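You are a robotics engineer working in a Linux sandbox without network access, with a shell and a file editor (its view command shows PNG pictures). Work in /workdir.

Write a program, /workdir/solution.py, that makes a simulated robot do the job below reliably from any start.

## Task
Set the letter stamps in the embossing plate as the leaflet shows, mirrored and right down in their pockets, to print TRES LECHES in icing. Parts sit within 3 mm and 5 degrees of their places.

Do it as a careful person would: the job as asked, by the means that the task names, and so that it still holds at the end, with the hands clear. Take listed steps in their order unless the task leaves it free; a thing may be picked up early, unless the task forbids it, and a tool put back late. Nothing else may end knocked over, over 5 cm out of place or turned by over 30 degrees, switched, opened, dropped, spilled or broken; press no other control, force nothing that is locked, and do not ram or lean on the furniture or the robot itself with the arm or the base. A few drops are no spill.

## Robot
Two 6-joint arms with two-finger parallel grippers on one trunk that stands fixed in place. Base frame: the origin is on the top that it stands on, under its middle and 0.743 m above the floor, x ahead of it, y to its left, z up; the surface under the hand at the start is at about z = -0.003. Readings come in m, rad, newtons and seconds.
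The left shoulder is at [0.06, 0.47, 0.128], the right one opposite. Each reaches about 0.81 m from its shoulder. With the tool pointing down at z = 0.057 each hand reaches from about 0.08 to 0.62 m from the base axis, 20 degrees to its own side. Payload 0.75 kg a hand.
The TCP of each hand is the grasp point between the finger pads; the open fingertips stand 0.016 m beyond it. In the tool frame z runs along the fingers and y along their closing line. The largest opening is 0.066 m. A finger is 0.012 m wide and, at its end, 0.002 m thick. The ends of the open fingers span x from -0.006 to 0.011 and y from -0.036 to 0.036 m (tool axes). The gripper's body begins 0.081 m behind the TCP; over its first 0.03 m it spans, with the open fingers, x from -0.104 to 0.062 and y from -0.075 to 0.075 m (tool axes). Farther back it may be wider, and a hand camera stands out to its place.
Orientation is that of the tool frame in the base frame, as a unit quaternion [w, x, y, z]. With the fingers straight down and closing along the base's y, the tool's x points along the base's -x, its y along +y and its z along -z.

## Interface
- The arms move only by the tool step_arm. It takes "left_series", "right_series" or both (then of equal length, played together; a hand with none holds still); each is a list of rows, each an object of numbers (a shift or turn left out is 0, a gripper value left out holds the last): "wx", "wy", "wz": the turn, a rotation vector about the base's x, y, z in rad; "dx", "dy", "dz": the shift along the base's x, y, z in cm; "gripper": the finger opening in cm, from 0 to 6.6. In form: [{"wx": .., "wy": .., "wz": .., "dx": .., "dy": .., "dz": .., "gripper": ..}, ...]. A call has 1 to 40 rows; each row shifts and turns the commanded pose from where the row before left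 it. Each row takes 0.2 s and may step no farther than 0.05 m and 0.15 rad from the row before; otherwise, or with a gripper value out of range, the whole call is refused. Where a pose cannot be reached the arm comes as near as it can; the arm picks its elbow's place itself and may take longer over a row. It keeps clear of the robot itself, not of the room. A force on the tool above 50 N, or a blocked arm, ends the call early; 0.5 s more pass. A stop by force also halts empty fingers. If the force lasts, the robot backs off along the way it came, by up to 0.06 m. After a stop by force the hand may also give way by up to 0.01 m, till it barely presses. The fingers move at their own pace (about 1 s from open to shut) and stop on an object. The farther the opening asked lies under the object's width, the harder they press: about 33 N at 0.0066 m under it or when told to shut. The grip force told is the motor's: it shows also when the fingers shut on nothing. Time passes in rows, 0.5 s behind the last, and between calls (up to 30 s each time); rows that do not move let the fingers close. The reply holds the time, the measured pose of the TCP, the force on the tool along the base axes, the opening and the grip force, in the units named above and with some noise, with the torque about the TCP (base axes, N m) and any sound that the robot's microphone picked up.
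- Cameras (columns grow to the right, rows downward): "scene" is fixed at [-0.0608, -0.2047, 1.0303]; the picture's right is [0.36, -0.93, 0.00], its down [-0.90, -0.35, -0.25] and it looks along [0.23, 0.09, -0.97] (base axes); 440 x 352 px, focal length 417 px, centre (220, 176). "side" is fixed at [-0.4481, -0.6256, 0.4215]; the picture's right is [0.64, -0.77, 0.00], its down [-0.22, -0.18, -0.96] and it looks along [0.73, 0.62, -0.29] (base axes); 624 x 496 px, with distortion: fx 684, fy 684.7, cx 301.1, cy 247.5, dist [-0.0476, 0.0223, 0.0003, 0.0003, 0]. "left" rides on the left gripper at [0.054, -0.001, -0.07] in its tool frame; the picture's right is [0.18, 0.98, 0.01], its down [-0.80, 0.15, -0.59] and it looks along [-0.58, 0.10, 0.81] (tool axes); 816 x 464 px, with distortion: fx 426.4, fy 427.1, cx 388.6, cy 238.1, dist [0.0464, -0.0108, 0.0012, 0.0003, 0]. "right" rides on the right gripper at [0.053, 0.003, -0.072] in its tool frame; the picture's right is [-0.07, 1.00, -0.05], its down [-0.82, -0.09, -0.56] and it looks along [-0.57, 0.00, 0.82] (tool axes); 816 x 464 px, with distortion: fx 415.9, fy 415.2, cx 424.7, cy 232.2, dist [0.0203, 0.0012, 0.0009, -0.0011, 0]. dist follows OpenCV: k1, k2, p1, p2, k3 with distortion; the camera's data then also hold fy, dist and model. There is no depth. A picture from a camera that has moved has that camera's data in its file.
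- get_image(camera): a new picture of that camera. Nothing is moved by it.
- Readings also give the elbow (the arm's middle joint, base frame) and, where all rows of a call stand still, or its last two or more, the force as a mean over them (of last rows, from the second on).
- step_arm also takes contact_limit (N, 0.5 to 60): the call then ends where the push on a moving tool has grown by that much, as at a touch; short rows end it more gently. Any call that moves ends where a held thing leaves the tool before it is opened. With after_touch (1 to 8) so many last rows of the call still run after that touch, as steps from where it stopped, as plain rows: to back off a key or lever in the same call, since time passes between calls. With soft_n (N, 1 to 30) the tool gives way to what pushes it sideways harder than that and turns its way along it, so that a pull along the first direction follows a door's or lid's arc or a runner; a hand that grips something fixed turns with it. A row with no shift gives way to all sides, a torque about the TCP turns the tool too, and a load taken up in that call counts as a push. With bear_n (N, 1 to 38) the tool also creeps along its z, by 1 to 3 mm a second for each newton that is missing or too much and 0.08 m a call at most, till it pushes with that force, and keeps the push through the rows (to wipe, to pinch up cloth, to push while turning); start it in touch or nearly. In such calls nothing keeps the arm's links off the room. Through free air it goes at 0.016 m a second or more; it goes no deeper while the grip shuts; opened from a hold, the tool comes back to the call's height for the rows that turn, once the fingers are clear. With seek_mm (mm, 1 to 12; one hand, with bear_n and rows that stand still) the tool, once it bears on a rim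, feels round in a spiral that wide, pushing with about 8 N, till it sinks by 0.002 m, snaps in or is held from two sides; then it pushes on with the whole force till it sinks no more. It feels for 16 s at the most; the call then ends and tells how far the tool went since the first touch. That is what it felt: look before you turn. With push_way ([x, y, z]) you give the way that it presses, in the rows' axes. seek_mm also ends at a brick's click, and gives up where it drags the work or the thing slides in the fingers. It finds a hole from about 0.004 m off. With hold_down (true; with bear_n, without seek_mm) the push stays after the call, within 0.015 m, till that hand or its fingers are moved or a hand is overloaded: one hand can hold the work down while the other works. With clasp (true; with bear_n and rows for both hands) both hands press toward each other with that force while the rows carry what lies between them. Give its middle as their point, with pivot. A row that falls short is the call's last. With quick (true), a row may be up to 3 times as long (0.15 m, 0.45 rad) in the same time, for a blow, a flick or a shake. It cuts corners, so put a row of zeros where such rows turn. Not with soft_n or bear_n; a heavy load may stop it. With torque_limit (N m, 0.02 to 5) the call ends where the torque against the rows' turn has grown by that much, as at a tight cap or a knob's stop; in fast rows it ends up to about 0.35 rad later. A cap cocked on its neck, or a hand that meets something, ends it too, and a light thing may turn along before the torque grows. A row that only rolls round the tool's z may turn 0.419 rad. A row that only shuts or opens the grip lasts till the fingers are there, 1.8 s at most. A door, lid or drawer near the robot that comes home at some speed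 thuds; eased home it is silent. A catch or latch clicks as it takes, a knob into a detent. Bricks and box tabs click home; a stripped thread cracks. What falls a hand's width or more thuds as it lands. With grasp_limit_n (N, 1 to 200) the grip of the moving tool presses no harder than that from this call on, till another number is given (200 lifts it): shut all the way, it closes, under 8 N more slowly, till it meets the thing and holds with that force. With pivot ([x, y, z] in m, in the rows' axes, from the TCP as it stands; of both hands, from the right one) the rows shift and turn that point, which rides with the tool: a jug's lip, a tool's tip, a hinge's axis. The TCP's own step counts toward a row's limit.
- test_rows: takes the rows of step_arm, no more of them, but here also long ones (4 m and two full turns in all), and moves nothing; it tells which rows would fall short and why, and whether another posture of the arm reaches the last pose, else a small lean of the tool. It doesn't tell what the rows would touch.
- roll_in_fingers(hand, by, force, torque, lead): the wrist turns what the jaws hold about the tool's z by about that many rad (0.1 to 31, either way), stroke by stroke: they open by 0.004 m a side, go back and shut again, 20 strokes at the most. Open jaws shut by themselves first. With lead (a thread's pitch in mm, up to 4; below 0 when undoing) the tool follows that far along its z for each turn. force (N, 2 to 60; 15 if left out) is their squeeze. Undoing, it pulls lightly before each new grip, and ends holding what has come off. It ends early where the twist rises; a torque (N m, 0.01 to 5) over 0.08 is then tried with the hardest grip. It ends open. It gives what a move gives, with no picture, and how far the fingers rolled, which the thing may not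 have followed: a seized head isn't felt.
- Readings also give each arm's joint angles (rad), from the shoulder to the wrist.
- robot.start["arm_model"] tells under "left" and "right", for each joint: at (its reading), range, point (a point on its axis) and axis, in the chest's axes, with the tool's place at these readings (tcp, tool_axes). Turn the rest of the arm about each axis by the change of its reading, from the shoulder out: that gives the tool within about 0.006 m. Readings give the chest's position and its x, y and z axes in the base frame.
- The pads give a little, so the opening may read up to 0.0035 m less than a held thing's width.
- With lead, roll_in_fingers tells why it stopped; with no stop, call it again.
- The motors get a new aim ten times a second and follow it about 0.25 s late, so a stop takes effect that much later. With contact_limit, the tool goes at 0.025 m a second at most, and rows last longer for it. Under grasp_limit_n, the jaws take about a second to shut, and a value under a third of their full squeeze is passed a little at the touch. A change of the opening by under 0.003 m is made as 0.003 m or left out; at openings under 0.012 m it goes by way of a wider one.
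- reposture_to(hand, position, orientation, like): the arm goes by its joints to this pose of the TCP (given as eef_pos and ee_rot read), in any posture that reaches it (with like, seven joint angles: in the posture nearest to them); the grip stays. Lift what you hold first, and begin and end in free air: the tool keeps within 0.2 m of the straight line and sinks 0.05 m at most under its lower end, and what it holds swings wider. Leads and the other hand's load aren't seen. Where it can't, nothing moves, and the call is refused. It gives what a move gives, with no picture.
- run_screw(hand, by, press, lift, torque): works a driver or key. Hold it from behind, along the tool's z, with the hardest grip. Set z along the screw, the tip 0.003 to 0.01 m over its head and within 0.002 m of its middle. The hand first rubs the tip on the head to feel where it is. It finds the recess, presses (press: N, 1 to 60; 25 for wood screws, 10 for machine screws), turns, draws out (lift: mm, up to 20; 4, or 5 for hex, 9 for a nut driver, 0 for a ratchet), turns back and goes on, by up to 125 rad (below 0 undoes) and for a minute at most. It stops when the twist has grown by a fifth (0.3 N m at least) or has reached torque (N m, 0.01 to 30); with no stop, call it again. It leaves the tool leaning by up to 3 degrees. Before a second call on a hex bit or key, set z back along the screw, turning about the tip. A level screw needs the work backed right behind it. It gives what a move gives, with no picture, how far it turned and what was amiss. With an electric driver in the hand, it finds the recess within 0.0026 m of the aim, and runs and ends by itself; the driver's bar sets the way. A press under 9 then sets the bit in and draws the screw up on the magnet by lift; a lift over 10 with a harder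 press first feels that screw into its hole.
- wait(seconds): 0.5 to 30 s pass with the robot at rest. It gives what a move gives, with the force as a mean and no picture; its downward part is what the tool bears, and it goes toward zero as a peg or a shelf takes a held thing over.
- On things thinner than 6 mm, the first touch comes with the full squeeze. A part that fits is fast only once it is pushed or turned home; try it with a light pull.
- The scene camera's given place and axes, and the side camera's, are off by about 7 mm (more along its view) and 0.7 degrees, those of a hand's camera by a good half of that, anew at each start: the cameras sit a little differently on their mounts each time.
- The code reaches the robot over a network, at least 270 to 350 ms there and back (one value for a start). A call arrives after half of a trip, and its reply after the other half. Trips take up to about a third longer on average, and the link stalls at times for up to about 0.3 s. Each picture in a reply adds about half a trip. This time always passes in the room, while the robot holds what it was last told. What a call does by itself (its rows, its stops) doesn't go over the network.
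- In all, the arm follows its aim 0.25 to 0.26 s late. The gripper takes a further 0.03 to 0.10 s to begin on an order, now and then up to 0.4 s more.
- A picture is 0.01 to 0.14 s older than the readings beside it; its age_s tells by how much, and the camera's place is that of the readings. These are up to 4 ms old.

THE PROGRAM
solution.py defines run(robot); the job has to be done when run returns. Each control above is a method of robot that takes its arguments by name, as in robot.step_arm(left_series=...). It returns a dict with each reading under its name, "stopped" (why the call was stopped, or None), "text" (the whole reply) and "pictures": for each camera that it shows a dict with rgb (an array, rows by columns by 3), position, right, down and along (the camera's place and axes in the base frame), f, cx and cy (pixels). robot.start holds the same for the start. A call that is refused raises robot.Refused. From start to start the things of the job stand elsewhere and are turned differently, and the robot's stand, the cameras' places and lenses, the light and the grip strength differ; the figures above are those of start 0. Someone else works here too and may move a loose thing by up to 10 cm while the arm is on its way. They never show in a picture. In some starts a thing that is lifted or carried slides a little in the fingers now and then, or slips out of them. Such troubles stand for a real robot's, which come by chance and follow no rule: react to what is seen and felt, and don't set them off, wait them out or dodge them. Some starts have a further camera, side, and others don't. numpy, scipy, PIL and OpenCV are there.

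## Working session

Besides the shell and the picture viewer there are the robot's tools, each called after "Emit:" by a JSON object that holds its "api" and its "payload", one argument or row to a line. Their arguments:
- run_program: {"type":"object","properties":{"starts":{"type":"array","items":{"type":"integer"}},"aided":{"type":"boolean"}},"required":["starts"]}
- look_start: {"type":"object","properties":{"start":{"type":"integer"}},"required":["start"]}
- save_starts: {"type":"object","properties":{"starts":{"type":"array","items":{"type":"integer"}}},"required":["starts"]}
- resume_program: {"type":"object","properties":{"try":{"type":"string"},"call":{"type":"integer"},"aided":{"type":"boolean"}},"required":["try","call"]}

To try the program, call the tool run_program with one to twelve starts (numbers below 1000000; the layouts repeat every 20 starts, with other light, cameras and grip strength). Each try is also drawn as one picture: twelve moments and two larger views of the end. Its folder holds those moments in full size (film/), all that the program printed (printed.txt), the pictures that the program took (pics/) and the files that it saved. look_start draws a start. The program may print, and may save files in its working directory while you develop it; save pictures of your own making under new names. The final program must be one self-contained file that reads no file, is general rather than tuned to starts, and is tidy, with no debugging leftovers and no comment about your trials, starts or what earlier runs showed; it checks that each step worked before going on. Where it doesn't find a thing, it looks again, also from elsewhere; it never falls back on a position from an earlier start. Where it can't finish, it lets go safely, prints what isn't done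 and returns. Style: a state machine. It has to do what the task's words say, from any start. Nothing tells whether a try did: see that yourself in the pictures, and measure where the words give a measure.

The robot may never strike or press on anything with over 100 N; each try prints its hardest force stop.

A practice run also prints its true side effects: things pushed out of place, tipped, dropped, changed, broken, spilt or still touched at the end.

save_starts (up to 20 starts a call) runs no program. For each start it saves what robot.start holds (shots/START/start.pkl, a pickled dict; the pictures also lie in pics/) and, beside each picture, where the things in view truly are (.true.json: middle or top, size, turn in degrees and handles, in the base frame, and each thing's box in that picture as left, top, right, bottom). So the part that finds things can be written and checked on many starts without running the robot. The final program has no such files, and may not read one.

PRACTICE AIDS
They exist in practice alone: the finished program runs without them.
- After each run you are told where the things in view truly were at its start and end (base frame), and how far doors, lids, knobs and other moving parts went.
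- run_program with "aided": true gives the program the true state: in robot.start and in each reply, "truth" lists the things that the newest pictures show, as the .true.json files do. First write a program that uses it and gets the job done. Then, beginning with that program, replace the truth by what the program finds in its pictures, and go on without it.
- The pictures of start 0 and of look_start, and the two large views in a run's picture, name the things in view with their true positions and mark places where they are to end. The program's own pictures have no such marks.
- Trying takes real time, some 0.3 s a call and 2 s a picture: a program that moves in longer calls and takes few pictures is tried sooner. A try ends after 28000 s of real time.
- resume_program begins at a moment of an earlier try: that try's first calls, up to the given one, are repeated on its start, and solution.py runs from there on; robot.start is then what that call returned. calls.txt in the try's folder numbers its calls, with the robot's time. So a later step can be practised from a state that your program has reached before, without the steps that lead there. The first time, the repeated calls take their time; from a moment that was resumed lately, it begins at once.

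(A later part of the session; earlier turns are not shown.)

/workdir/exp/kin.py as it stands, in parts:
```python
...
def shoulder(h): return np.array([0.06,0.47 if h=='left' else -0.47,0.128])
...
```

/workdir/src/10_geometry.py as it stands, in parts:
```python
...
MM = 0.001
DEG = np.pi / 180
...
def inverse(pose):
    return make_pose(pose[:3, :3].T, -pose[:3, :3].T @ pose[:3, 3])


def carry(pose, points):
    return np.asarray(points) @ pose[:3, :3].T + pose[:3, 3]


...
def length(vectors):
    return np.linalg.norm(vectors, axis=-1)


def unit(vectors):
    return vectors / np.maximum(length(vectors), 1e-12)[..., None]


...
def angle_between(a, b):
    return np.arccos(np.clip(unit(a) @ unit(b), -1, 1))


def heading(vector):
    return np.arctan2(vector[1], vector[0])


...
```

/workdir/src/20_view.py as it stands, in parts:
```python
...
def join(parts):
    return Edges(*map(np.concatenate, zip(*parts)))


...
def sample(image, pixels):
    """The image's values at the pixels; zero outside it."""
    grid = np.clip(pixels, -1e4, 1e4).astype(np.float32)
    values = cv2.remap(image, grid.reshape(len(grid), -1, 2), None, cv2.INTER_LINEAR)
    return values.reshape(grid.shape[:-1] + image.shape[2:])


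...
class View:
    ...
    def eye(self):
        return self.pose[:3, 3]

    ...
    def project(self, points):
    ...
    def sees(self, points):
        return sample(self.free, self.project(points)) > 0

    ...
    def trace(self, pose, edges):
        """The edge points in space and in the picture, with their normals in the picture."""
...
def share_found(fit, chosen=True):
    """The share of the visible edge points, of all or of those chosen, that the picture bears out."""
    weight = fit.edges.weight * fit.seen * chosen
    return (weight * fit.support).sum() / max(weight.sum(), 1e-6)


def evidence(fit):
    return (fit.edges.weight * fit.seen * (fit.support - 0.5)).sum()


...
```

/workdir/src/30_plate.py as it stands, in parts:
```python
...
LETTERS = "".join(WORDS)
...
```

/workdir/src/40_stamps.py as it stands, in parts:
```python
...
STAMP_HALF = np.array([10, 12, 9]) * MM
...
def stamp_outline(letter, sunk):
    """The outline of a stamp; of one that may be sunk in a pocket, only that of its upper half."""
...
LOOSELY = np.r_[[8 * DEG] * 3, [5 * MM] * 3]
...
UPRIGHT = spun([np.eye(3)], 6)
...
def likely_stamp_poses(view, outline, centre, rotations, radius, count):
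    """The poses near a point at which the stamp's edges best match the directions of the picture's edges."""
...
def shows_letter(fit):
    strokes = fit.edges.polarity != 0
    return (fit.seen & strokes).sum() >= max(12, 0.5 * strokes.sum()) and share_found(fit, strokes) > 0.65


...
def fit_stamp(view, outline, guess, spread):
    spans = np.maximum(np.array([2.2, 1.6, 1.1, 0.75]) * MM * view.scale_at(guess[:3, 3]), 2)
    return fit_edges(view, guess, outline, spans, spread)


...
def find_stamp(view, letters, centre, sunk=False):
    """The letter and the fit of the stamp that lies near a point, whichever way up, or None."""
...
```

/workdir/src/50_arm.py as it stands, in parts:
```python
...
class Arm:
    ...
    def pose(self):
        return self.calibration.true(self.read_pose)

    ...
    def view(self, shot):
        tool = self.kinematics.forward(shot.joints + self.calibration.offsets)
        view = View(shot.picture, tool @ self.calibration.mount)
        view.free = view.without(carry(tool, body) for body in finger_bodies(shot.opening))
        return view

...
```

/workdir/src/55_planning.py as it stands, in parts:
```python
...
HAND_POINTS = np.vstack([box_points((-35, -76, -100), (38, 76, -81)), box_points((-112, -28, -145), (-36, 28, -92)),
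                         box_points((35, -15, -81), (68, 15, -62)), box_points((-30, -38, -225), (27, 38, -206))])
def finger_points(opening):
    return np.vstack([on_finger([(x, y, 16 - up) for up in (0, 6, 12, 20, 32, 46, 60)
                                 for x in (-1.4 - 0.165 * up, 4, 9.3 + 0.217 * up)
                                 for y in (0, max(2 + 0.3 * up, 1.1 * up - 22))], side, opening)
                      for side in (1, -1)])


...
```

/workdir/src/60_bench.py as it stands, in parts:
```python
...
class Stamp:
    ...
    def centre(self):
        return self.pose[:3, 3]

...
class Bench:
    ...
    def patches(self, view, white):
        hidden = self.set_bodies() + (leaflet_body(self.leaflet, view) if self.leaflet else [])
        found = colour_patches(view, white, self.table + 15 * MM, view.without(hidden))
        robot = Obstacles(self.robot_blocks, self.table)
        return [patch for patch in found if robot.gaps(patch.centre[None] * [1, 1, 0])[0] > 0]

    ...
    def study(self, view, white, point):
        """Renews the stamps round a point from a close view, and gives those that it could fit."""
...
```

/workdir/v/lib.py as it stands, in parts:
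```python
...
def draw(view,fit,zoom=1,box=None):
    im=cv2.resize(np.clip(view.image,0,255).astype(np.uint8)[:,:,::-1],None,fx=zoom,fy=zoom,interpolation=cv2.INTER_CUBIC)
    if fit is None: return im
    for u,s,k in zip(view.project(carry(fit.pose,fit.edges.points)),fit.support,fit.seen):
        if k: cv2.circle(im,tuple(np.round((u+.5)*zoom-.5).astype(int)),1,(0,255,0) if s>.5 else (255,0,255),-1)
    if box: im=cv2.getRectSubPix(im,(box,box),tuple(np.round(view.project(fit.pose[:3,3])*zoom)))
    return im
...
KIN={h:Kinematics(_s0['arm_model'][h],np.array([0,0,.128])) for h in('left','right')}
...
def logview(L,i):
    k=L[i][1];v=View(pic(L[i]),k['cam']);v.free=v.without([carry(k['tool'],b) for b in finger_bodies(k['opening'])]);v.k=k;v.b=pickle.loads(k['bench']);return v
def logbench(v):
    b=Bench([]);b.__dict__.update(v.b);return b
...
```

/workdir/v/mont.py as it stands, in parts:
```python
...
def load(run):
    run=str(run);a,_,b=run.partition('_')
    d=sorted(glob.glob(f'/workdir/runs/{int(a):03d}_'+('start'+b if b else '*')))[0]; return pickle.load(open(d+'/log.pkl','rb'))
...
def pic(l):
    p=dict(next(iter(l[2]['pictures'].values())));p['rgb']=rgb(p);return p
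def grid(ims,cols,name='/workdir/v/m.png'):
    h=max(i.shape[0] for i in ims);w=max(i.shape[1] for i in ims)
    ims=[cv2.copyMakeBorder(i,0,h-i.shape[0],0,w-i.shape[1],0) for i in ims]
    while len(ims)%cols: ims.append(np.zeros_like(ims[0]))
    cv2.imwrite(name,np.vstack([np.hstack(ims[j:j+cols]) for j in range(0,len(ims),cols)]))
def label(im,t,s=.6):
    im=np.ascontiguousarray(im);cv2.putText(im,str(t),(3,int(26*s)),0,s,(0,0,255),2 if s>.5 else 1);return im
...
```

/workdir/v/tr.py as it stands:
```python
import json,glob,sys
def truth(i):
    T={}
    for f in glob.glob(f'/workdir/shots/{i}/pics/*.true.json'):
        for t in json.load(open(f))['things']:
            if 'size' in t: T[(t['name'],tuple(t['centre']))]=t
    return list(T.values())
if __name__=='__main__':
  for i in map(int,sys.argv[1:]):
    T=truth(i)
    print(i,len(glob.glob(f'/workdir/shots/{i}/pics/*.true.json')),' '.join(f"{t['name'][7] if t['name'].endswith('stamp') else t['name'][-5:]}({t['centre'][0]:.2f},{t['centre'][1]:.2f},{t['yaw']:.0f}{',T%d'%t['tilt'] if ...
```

```bash
cd /workdir && cat > v/t10.py <<'E'
exec(open('/workdir/v/lib.py').read())
B,meta,FREE=pickle.load(open('/workdir/v/bound.pkl','rb'));K=KIN['right']
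B=B[meta]
def W(P,pts): return np.einsum('nij,kj->nki',P[:,:3,:3],pts)+P[:,None,:3,3]
for op in(.066,.04):
  pts=np.vstack([HAND_POINTS,finger_points(op)]);w=W(B,pts);r=length(w[...,:2]-K.shoulder[:2]);z=w[...,2]
  res=[]
  for R,H,m in product(np.arange(70,130,2.5)*MM,np.arange(60,130,2.5)*MM,(0,.01,.02,.03,.04)):
    a,b=r-R,z-H
    g=(np.hypot(np.maximum(a,0),np.maximum(b,0))+np.minimum(np.maximum(a,b),0)-m).min(1)/MM
    res.append((np.sqrt((g**2).mean()),R,H,m,np.round(np.percentile(g,[0,5,25,50,75,95,100]))))
  res.sort(key=lambda x:x[0])
  for x in res[:3]+[x for x in res if x[3]==0][:2]: print(op,x)
E
OMP_NUM_THREADS=1 python3 v/t10.py; cat src/25_fingers.py
```

```text
0.066 (np.float64(10.407343682169099), np.float64(0.095), np.float64(0.115), 0, array([-32., -15.,  -8.,  -1.,   6.,  17.,  21.]))
0.066 (np.float64(10.440724272587376), np.float64(0.095), np.float64(0.1125), 0, array([-32., -15.,  -6.,  -1.,   7.,  18.,  21.]))
0.066 (np.float64(10.469298415611892), np.float64(0.095), np.float64(0.11750000000000001), 0, array([-32., -16.,  -8.,  -1.,   6.,  16.,  21.]))
0.066 (np.float64(10.407343682169099), np.float64(0.095), np.float64(0.115), 0, array([-32., -15.,  -8.,  -1.,   6.,  17.,  21.]))
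0.066 (np.float64(10.440724272587376), np.float64(0.095), np.float64(0.1125), 0, array([-32., -15.,  -6.,  -1.,   7.,  18.,  21.]))
0.04 (np.float64(10.499079290217994), np.float64(0.105), np.float64(0.10250000000000001), 0, array([-33., -20.,  -7.,  -1.,   5.,  19.,  23.]))
0.04 (np.float64(10.574028786806323), np.float64(0.105), np.float64(0.105), 0, array([-35., -20.,  -9.,  -2.,   4.,  16.,  21.]))
0.04 (np.float64(10.579860533807707), np.float64(0.105), np.float64(0.1), 0, array([-30., -20.,  -4.,  -0.,   6.,  21.,  26.]))
0.04 (np.float64(10.499079290217994), np.float64(0.105), np.float64(0.10250000000000001), 0, array([-33., -20.,  -7.,  -1.,   5.,  19.,  23.]))
0.04 (np.float64(10.574028786806323), np.float64(0.105), np.float64(0.105), 0, array([-35., -20.,  -9.,  -2.,   4.,  16.,  21.]))
# -------------------------------------------------------------- the fingers
# In the tool's frame.

FULL_OPENING = 66 * MM
FINGERTIPS = np.array([3.5, 0, 16]) * MM


def on_finger(points, side, opening):
    """Points given in mm, y outward from a finger's pad, in the tool's frame."""
    return (np.array(points) * MM + opening / 2 * Y) * [1, side, 1]


def finger_outline(opening):
    parts = []
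    for side in (1, -1):
        front, back, back_root, front_root = on_finger(
            [(9.3, 0, 16), (-1.4, 0, 16), (-6.3, 0, -14), (15.8, 11.3, -14)], side, opening)
        parts += [edge(front, back, 10, -side * Y, 1), edge(back, back_root, 14, -X, 1),
                  edge(front, front_root, 14, X + Z, 1)]
    return join(parts)


def finger_bodies(opening):
    blade = [(9.3, 0, 16), (-1.4, 0, 16), (-13.1, 0, -55), (24.7, 0, -55), (24.7, 27, -55), (-13.1, 27, -55)]
    root = [(x, y, z) for x in (-10, 18) for y, z in ((10, -28), (29, -30), (40, -42), (40, -55), (10, -55))]
    return [on_finger(body, side, opening) for body in (blade, root) for side in (1, -1)]


def locate_camera(picture, mount, opening):
    """The camera's true pose on the tool, from where it sees the fingers, and how sure that is."""
    outline = finger_outline(opening)
    fit = fit_edges(View(picture, mount), np.eye(4), lambda eye: outline, (50, 50, 30, 12, 6, 3, 2),
                    np.r_[[0.4 * DEG] * 3, [4 * MM] * 3])
    return inverse(fit.pose) @ mount, share_found(fit)
```

```bash
cd /workdir && ls runs && cat > v/t11.py <<'E'
exec(open('/workdir/v/lib.py').read())
import re
FACES=np.vstack([np.eye(3),-np.eye(3)])
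def relief(view,pose,face):
    a,b=np.eye(3)[face==0]
    u,v=np.meshgrid(*[np.linspace(-6.3,6.3,14)*MM]*2)
    points=carry(pose,face*STAMP_HALF+u[...,None]*a+v[...,None]*b)
    c=unit(carry(inverse(pose),view.eye)-face*STAMP_HALF)@face
    if c<0.25 or not view.sees(points).all(): return None
    shade=np.log(sample(view.image,view.project(points))+25)
    return c,length(shade-cv2.GaussianBlur(shade,(0,0),2)).mean()
out=[]
for run in sys.argv[1:]:
    L=load(run);a,_,b=run.partition('_')
    for m in re.finditer(r'\[(\d+)-(\d+)\] locate (\w) \(.*read (\w+)',open(f'/workdir/runs/{int(a):03d}_start{b}/trace.txt').read()):
        for i in range(int(m[1]),int(m[2])+1):
            if L[i][0]=='get_image' and 'cam' in L[i][1] and i<1150:
                v=logview(L,i);f=find_stamp(v,m[3],v.k['at'][:3,3])
                if not f: print(run,i,m[3],'none');continue
                fit=f[1]
                print(run,i,m[3],'READ' if shows_letter(fit) else 'no  ','up',np.round(fit.pose[2,:3]),' '.join(f"{'+-'[k//3]}{'xyz'[k%3]} {r[0]:.2f} {r[1]*100:.1f} |" for k,face in enumerate(FACES) for r in [relief(v,fit.pose,face)] if r),flush=True)
E
(OMP_NUM_THREADS=1 timeout 570 python3 v/t11.py 10_40 > v/o1.txt &) ; OMP_NUM_THREADS=1 timeout 560 python3 v/t11.py 9_54 10_42 > v/o2.txt; sleep 200; cat v/o1.txt v/o2.txt
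```

```text
003_start0
004_start0
005_start0
005_start1
005_start13
005_start14
005_start16
005_start17
005_start4
005_start6
005_start7
005_start8
006_start4
007_start4
008_start1
008_start4
009_start40
009_start46
009_start47
009_start48
009_start53
009_start54
009_start56
009_start57
010_start40
010_start42
010_start43
010_start45
010_start47
010_start49
010_start50
010_start51
011_start7
10_40 101 T READ up [-0. -0.  1.] +y 0.40 2.2 | +z 0.88 34.0 |
10_40 150 R READ up [ 0. -0.  1.] +z 0.89 29.3 | -x 0.35 2.6 |
10_40 200 E READ up [0. 0. 1.] +z 0.90 22.9 | -x 0.31 3.3 |
10_40 250 S READ up [-0.  0.  1.] +z 0.88 38.4 | -x 0.41 2.1 |
10_40 301 L READ up [ 0. -0.  1.] +z 0.89 14.8 | -y 0.36 2.5 |
10_40 351 E READ up [-0.  0.  1.] +x 0.36 3.8 | +z 0.90 22.4 |
10_40 358 E READ up [-0.  0.  1.] +x 0.38 4.0 | +z 0.90 22.1 |
10_40 365 E READ up [-0.  0.  1.] +x 0.38 4.1 | +z 0.89 22.9 |
10_40 372 E READ up [-0.  0.  1.] +x 0.38 4.1 | +z 0.90 21.3 |
10_40 379 E READ up [-0. -0.  1.] +x 0.38 4.1 | +z 0.90 22.4 |
10_40 386 E READ up [-0.  0.  1.] +x 0.38 4.2 | +z 0.90 22.6 |
10_40 393 E READ up [-0.  0.  1.] +x 0.38 4.0 | +z 0.90 22.5 |
10_40 400 E READ up [-0.  0.  1.] +x 0.38 3.9 | +z 0.89 22.3 |
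10_40 434 E READ up [0. 0. 1.] +z 0.91 21.8 | -y 0.34 3.8 |
10_40 484 C READ up [ 0. -0.  1.] +x 0.39 1.9 | +z 0.89 22.0 |
10_40 497 C none
10_40 569 C READ up [ 0. -0.  1.] +x 0.38 2.1 | +z 0.89 19.5 |
10_40 626 H none
10_40 698 H READ up [-0.  0.  1.] +z 0.90 8.9 | -x 0.26 2.9 |
10_40 770 H READ up [-0. -0.  1.] +z 0.89 11.4 | -y 0.37 1.8 |
10_40 823 E no   up [ 0. -1.  0.] -y 0.90 0.7 | -z 0.27 1.7 |
10_40 827 E no   up [ 0. -1.  0.] +x 0.37 3.4 | -y 0.74 1.0 | -z 0.46 2.5 |
10_40 831 E no   up [-0.  1. -0.] +y 0.73 0.6 | +z 0.36 19.5 | -x 0.48 3.0 |
10_40 835 E no   up [ 0. -1.  0.] -x 0.46 2.3 | -y 0.74 0.8 | -z 0.37 2.4 |
10_40 857 E no   up [0. 1. 0.] +y 0.89 0.7 | -z 0.30 1.8 |
10_40 861 E no   up [ 0. -1.  0.] +x 0.36 3.2 | -y 0.74 0.9 | -z 0.47 2.3 |
10_40 865 E no   up [-0.  1. -0.] +y 0.73 0.6 | +z 0.37 21.3 | -x 0.47 3.1 |
10_40 869 E no   up [-0.  1.  0.] +x 0.47 2.5 | +y 0.73 0.8 | -z 0.38 2.4 |
10_40 904 E no   up [-0. -0. -1.] +x 0.28 3.6 | -z 0.90 0.6 |
10_40 908 E no   up [ 0.  0. -1.] -x 0.48 3.6 | -y 0.34 2.8 | -z 0.74 0.8 |
10_40 912 E no   up [-0. -0. -1.] +y 0.46 2.8 | -x 0.34 2.7 | -z 0.75 1.6 |
10_40 946 E no   up [0. 1. 0.] +y 0.90 0.7 | -x 0.29 2.5 |
10_40 950 E no   up [ 0.  1. -0.] +y 0.72 0.8 | -x 0.49 3.3 | -z 0.35 1.8 |
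10_40 954 E no   up [0. 1. 0.] +x 0.34 2.8 | +y 0.75 1.6 | -z 0.47 2.2 |
10_40 989 E no   up [-0. -0. -1.] +x 0.29 3.5 | -z 0.90 0.6 |
10_40 993 E no   up [-0.  0. -1.] -x 0.49 3.3 | -y 0.33 2.6 | -z 0.74 0.8 |
10_40 997 E no   up [-0. -0. -1.] +y 0.46 2.7 | -x 0.34 3.0 | -z 0.76 1.5 |
10_40 1031 E no   up [ 0. -1. -0.] -x 0.30 2.9 | -y 0.90 0.6 |
10_40 1035 E no   up [ 0.  1. -0.] +y 0.73 0.8 | -x 0.50 3.5 | -z 0.34 1.8 |
10_40 1039 E no   up [ 0. -1.  0.] -x 0.33 2.9 | -y 0.75 1.7 | -z 0.47 2.1 |
10_40 1074 E no   up [ 0.  0. -1.] +y 0.30 2.8 | -z 0.91 0.6 |
10_40 1078 E no   up [ 0.  0. -1.] +x 0.25 3.9 | +y 0.54 3.0 | -z 0.74 0.7 |
10_40 1082 E no   up [-0. -0. -1.] +x 0.53 4.5 | -z 0.76 1.5 |
10_40 1116 E no   up [-0.  1. -0.] +y 0.91 0.5 | -z 0.31 1.9 |
10_40 1120 E no   up [-0.  1. -0.] +y 0.73 1.0 | -z 0.55 2.5 |
10_40 1124 E no   up [ 0. -1.  0.] -x 0.54 3.3 | -y 0.74 1.6 |
9_54 75 T READ up [0. 0. 1.] +z 0.87 31.3 | -y 0.37 2.5 |
9_54 119 R no   up [1. 0. 0.] +x 0.90 0.6 | +z 0.31 16.3 |
9_54 122 R READ up [1. 0. 0.] +x 0.73 1.0 | +y 0.31 3.1 | +z 0.53 36.5 |
9_54 138 R READ up [1. 0. 0.] +x 0.85 0.6 | +z 0.37 23.5 |
9_54 166 R READ up [-0.  0.  1.] +z 0.87 34.7 | -y 0.39 2.2 |
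9_54 210 E READ up [ 0. -0.  1.] +y 0.38 3.5 | +z 0.89 24.9 |
9_54 255 S READ up [-0. -0.  1.] +z 0.89 31.0 | -y 0.37 2.2 |
9_54 265 S none
9_54 311 L READ up [ 0. -0.  1.] +z 0.90 18.9 | -x 0.36 4.8 |
9_54 372 E READ up [-0.  0.  1.] +x 0.29 3.9 | +z 0.90 26.5 |
9_54 417 C READ up [0. 0. 1.] +z 0.90 17.9 | -y 0.34 2.3 |
9_54 457 H READ up [ 0. -0.  1.] +x 0.41 1.7 | +z 0.88 15.3 |
9_54 497 E READ up [-0. -0.  1.] +x 0.26 3.1 | +y 0.26 3.7 | +z 0.88 23.7 |
9_54 594 S READ up [-0. -0.  1.] +z 0.89 33.8 | -y 0.38 2.3 |
10_42 95 T READ up [0. 0. 1.] +z 0.87 38.9 | -y 0.35 3.4 |
10_42 149 R READ up [-0. -0.  1.] +y 0.36 2.5 | +z 0.90 42.5 |
10_42 197 E READ up [ 0. -0.  1.] +y 0.30 5.7 | +z 0.91 26.3 |
10_42 244 S READ up [0. 0. 1.] +x 0.33 3.1 | +z 0.88 33.4 |
10_42 296 L READ up [ 0. -0.  1.] +y 0.38 4.1 | +z 0.89 16.5 |
10_42 357 E READ up [-0.  0.  1.] +x 0.38 3.3 | +z 0.90 26.4 |
10_42 405 C READ up [-0.  0.  1.] +z 0.89 24.5 | -y 0.36 2.2 |
10_42 452 H READ up [0. 0. 1.] +z 0.90 18.4 | -x 0.35 1.9 |
10_42 502 E READ up [0. 0. 1.] +z 0.89 28.0 | -x 0.38 6.3 |
10_42 551 S READ up [0. 0. 1.] +x 0.30 2.8 | +z 0.89 36.7 |
```

```bash
cd /workdir && cat src/45_survey.py && cat > v/t7.py <<'E'
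exec(open('/workdir/v/lib.py').read())
ims=[]
for run,idx in (('10_40',(626,698,770)),('10_50',(101,312)),('10_47',(346,))):
  L=load(run)
  for i in idx:
    v=logview(L,i);c=v.k['at'][:3,3];b=logbench(v)
    im=np.ascontiguousarray(pic(L[i])['rgb'][:,:,::-1])
    ps=b.patches(v,v.k['white'])
    print(run,i,LETTERS[v.k['pocket']],np.round(c*1000),v.k['white'],[(p.letter,round(p.merit,2),np.round(p.centre[:2]*1000).tolist()) for p in ps])
    cv2.circle(im,tuple(v.project(c).astype(int)),45,(0,0,255),1)
    ims.append(label(im,f'{run} {i}'))
grid(ims,2)
E
OMP_NUM_THREADS=1 python3 v/t7.py
```

```text
# ------------------------------------------------------ surveying the table

HUES = {"T": 5, "P": 21, "L": 32, "E": 53, "R": 128, "A": 182, "S": 215, "C": 274, "H": 337}
HUE_BANDS = ((5, 12), (27, 13), (55, 15), (128, 35), (180, 16), (215, 18), (274, 25), (338, 22))
SHADE_HUE = 220
WORK_AREA = (-0.1, -0.62), (0.66, 0.62)
LEAFLET_SLOPE = 62 * DEG
LEAFLET_SHEET = 0.33

Patch = namedtuple("Patch", "letter centre merit")
Leaflet = namedtuple("Leaflet", "face half_width")


def hue_gap(a, b):
    return np.abs((a - b + 180) % 360 - 180)


def look_alikes(letter):
    return [other for other in HUES if hue_gap(HUES[letter], HUES[other]) < 33]


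def plate_white(views, plate):
    """The colour in which a camera shows the bare strip amid the plate."""
    points = carry(plate, np.outer(np.linspace(-90, 90, 19) * MM, X))
    return np.median(np.vstack([sample(view.image, view.project(points))[view.sees(points)] for view in views]), 0)


def letter_by_colour(hue, dim):
    letters = "TP" if dim and hue < 45 else set(HUES) - {"P"}
    return min(letters, key=lambda letter: hue_gap(hue, HUES[letter]))


def surroundings(image):
    return cv2.medianBlur(np.clip(image * 170, 0, 255).astype(np.uint8), 41) / 170


def colour_patches(view, white, height, free):
    """The stamp-sized patches of colour in a picture, placed at the given height, the clearest first."""
    cell = 1.5 * MM
    grid = ground_grid(*WORK_AREA, cell, height)
    pixels = view.project(grid)
    near = (sample(free, pixels) > 0) & (length(view.eye - grid) < min(0.58, 1.8 * (view.eye[2] - height)))
    hue, saturation, value = cv2.split(cv2.cvtColor(sample(view.image, pixels) / white, cv2.COLOR_RGB2HSV))
    warm = near & (hue_gap(hue, 40) < 45) & (saturation > 0.12) & (value > 0.25)
    wood = np.maximum(np.median(saturation[warm]) if warm.sum() > 2500 else 0.24, surroundings(saturation))
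    vivid = near & np.where(warm, saturation > 1.25 * wood + 0.08, (saturation * value > 0.12) & (value > 0.35))
    vivid &= (hue_gap(hue, SHADE_HUE) > 35) | (saturation > 0.3)
    light = surroundings(value)
    found = []
    for middle, width in HUE_BANDS:
        mask = vivid & (hue_gap(hue, middle) < width)
        inner, outer = (cv2.GaussianBlur(mask.astype(np.float32), (0, 0), size * MM / cell) for size in (7, 17))
        merit = inner - outer
        for peak in zip(*np.nonzero((merit > 0.25) & (merit == cv2.dilate(merit, np.ones((19, 19)))))):
            inside = mask & (length(grid - grid[peak]) < 12 * MM)
            tint = (middle + np.median((hue[inside] - middle + 180) % 360 - 180)) % 360
            dim = np.percentile(value[inside], 70) < 0.85 * light[peak]
            found.append(Patch(letter_by_colour(tint, dim), grid[peak], merit[peak]))
    patches = []
    for patch in sorted(found, key=lambda entry: -entry.merit):
        if all(length(patch.centre - other.centre) > 16 * MM for other in patches):
            patches.append(patch)
    return patches


def find_leaflet(view, table, beyond=0.26):
    """The leaflet, or None: a long edge with print above it and bare table before it.

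    Its face's frame has the origin amid its foot, x to the right and y up the sheet.
    """
    cell = 4 * MM
    busy = np.clip(length(np.dstack(view.slopes)) / 5.8 - 1, 0, 1)
    sheet = ground_grid((-0.45, -0.04), (0.45, 0.15), cell, 0)
    rise = sheet[0, :, 1]
    best, leaflet = 22, None
    for distance, yaw in product(np.arange(beyond, 0.68, 0.003), np.arange(-120, -59, 1.0) * DEG):
        face = make_pose(turn(yaw * Z) @ turn(LEAFLET_SLOPE * X), (distance, 0, table))
        foot, above = (view.project(carry(face, sheet[:, 0] * X + up * Y)) for up in (0, MM))
        normals = unit(np.gradient(foot, axis=0)[:, ::-1] * [-1, 1])
        normals *= np.sign(((above - foot) * normals).sum())
        edged = np.clip(view.contrast(foot, normals, 1) / 4, 0, 1)
        if edged.sum() < 55:
            continue
        detail = sample(busy, view.project(carry(face, sheet)))
        printed = np.clip(detail[:, rise > 0].mean(1) / 0.2, 0, 1)
        total = np.r_[0, np.cumsum(edged * printed - 0.5 * detail[:, rise < -0.012].mean(1) - 0.3)]
        runs = np.triu(total - total[:, None])
        if runs.max() > best:
            first, last = np.unravel_index(runs.argmax(), runs.shape)
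            middle = sheet[0, 0, 0] + (first + last - 1) * cell / 2
            best, leaflet = runs.max(), Leaflet(face @ make_pose(position=middle * X), (last - first) * cell / 2)
    return leaflet


def leaflet_body(leaflet, view):
    """The part of the leaflet that lies before a camera, as a list of no or one convex body."""
    half = leaflet.half_width + 10 * MM
    points = carry(leaflet.face, ground_grid((-half, 0), (half + MM, LEAFLET_SHEET), half / 20, 0).reshape(-1, 3))
    points = points[carry(inverse(view.pose), points)[:, 2] > 20 * MM]
    return [points] if len(points) else []


def bareness(view, white, grid, free):
    """For each point of a grid: 1 if the picture shows the plain grey top, -1 if something else, 0 if unseen."""
    pixels = view.project(grid)
    colour = cv2.GaussianBlur(sample(view.image, pixels) / white, (0, 0), 0.7)
    slope = length(np.dstack(np.gradient(colour, axis=(0, 1)))) / np.maximum(colour.max(-1), 0.1)
    seen = (sample(free, pixels) > 0) & (length(view.eye - grid) < 1.6 * view.eye[2])
    grey = (colour > [0.75, 0.8, 0.87] * colour.max(-1, keepdims=True)).all(-1) & (colour.max(-1) > 0.35)
    return seen * np.where(grey & (slope < 0.06), 1, -1)


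def roomy_spots(bare, grid):
    """Points of the grid with bare table all round them."""
    room = cv2.distanceTransform(bare.astype(np.uint8), cv2.DIST_L2, 5) * length(grid[1, 0] - grid[0, 0])
    return grid[::4, ::4][room[::4, ::4] > 24 * MM]


10_40 626 H [ 138. -226.   11.] [254.53252 254.26973 254.55316] [('H', np.float32(0.43), [137.0, -229.0]), ('A', np.float32(0.3), [140.0, -164.0])]
10_40 698 H [ 139. -223.   11.] [254.53252 254.26973 254.55316] [('P', np.float32(0.44), [143.0, -248.0]), ('S', np.float32(0.44), [296.0, -167.0]), ('P', np.float32(0.42), [149.0, -188.0]), ('H', np.float32(0.27), [137.0, -232.0])]
10_40 770 H [ 137. -230.   11.] [254.53252 254.26973 254.55316] [('S', np.float32(0.44), [292.0, -172.0]), ('H', np.float32(0.44), [134.0, -230.0]), ('L', np.float32(0.39), [292.0, -316.0]), ('A', np.float32(0.38), [139.0, -169.0])]
10_50 101 T [151. 257.  14.] [227.73264 222.8157  209.49872] [('S', np.float32(0.46), [223.0, 314.0]), ('T', np.float32(0.45), [155.0, 257.0]), ('P', np.float32(0.4), [179.0, 203.0])]
10_50 312 L [ 169. -377.   14.] [254.1543  246.84782 235.07433] [('L', np.float32(0.35), [167.0, -376.0])]
10_47 346 L [  98. -169.    6.] [254.68872 252.3565  249.60757] [('S', np.float32(0.44), [197.0, -218.0]), ('H', np.float32(0.43), [88.0, -169.0]), ('A', np.float32(0.33), [134.0, -142.0])]
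```

View /workdir/v/m.png

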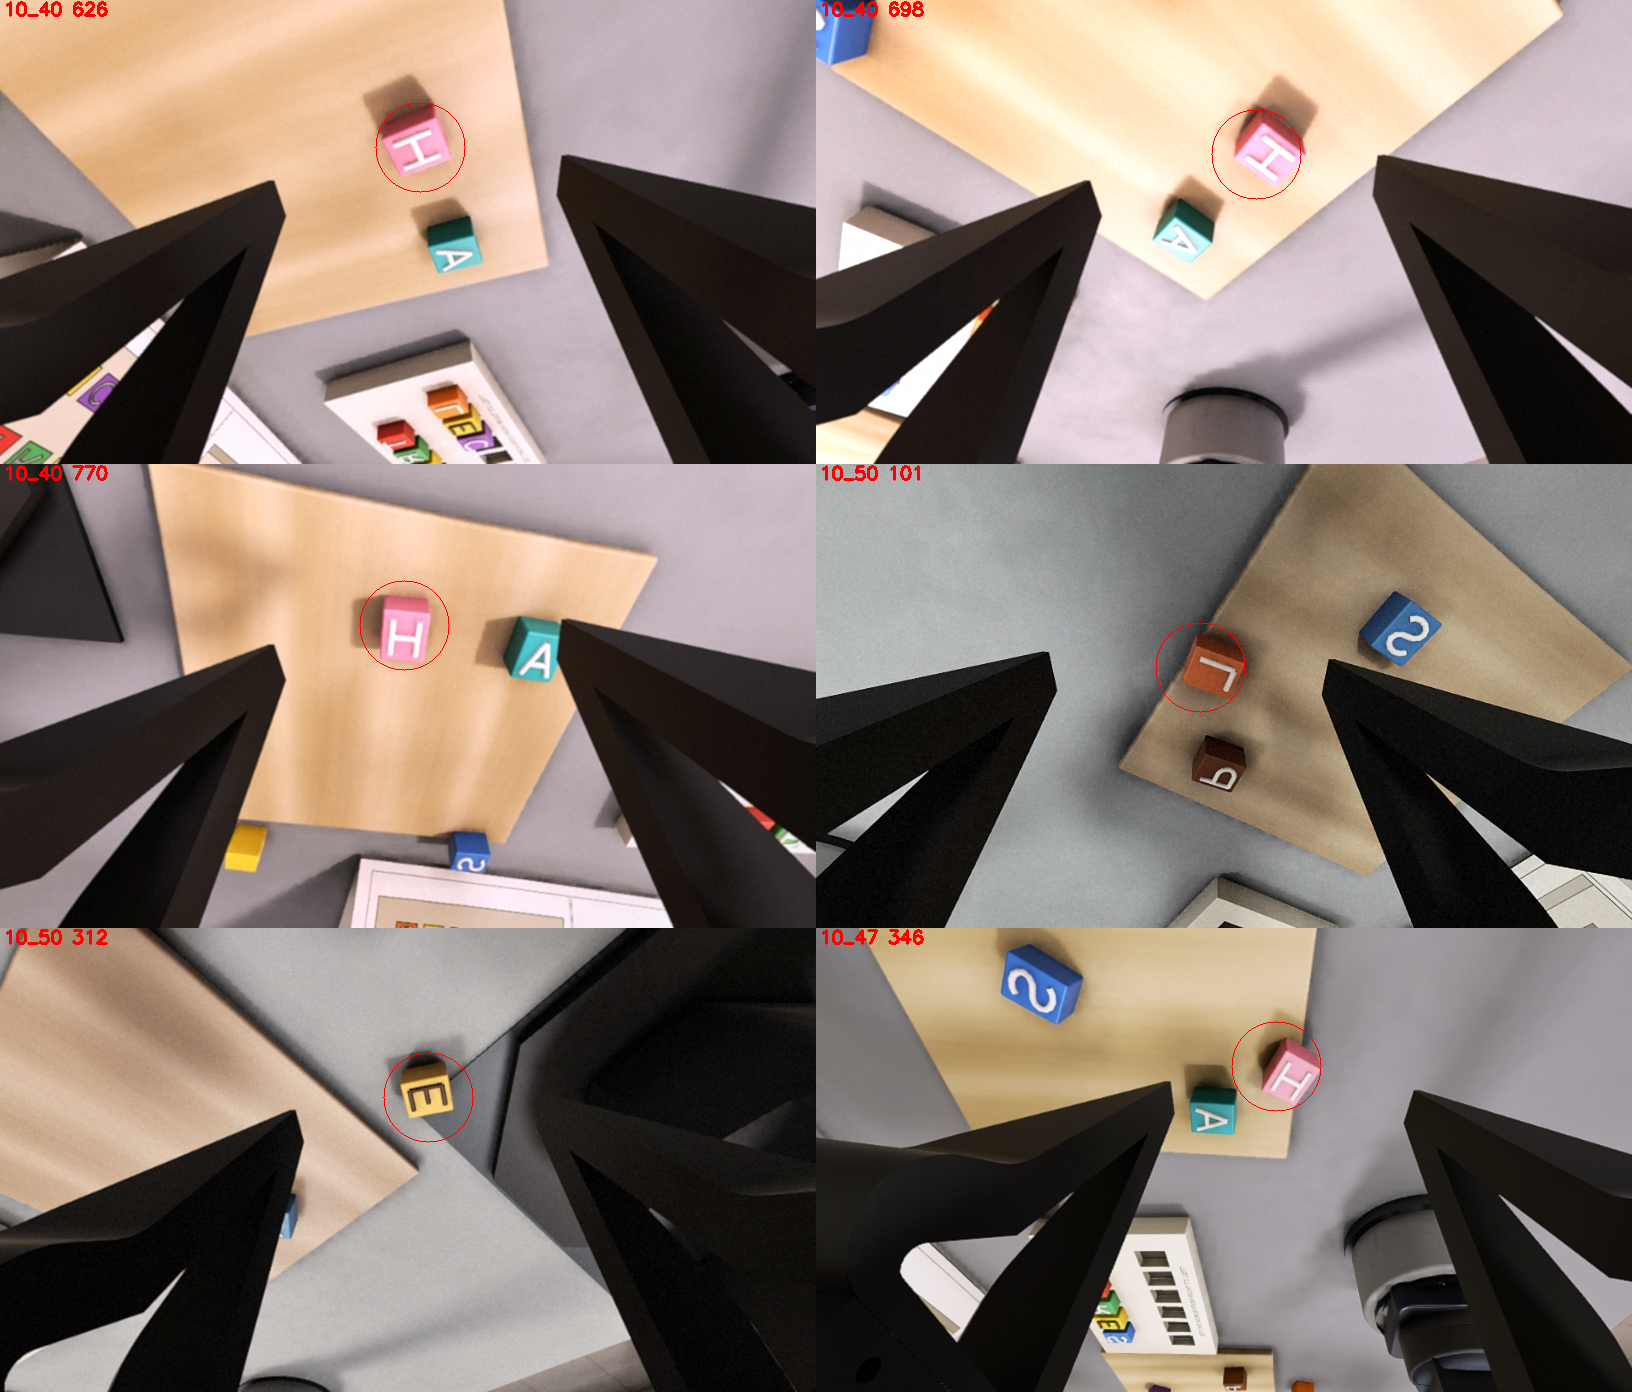

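```bash
cd /workdir && cat > v/t7.py <<'E'
exec(open('/workdir/v/lib.py').read())
ims=[]
L=load('10_40')
for i in (626,698):
    v=logview(L,i);b=logbench(v)
    p=[p for p in b.patches(v,v.k['white']) if p.letter=='H'][0]
    o=stamp_outline('H',False)
    for g in likely_stamp_poses(v,o,p.centre,UPRIGHT,9*MM,6):
        f=fit_stamp(v,o,g,LOOSELY)
        print(i,np.round(f.pose[:3,3]*1000),round(heading(f.pose[:3,0])/DEG),round(angle_between(f.pose[:3,2],Z)/DEG),round(evidence(f),1),round(share_found(f),2),round(share_found(f,f.edges.weight==1),2),round(share_found(f,f.edges.polarity!=0),2))
        ims.append(label(draw(v,f,3,300),i))
    r=find_stamp(v,'H',p.centre);print(r and (shows_letter(r[1]),np.round(r[1].pose[:3,3]*1000)))
    print([(s.votes,s.read,np.round(s.centre*1000)) for s in b.study(v,v.k['white'],p.centre)])
grid(ims,6)
E
OMP_NUM_THREADS=1 python3 v/t7.py
```

```text
626 [ 138. -230.   11.] -91 3 17.0 0.68 0.64 0.78
626 [ 139. -229.    9.] 87 4 15.2 0.66 0.61 0.82
626 [ 139. -228.    8.] -91 4 19.8 0.72 0.7 0.8
626 [ 139. -228.    8.] 89 4 20.3 0.72 0.7 0.83
626 [ 138. -230.   12.] -91 3 17.0 0.68 0.65 0.77
626 [ 138. -230.   12.] 89 3 18.7 0.7 0.67 0.78
None
[(Counter({'A': 3}), True, array([ 143., -167.,   11.]))]
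698 [ 138. -230.   13.] -91 1 39.0 0.91 0.92 0.97
698 [ 138. -230.   13.] 89 1 38.9 0.91 0.92 0.97
698 [ 138. -230.   13.] -91 1 39.0 0.91 0.92 0.97
698 [ 138. -230.   13.] 89 1 39.4 0.91 0.92 0.97
698 [ 138. -230.   13.] 89 1 39.0 0.91 0.92 0.97
698 [ 138. -230.   13.] -91 1 39.4 0.92 0.92 0.97
(np.True_, array([ 138., -230.,   13.]))
[(Counter({'P': 3}), False, array([ 140., -242.,    0.])), (Counter({'P': 3}), False, array([ 144., -178.,    1.]))]
```

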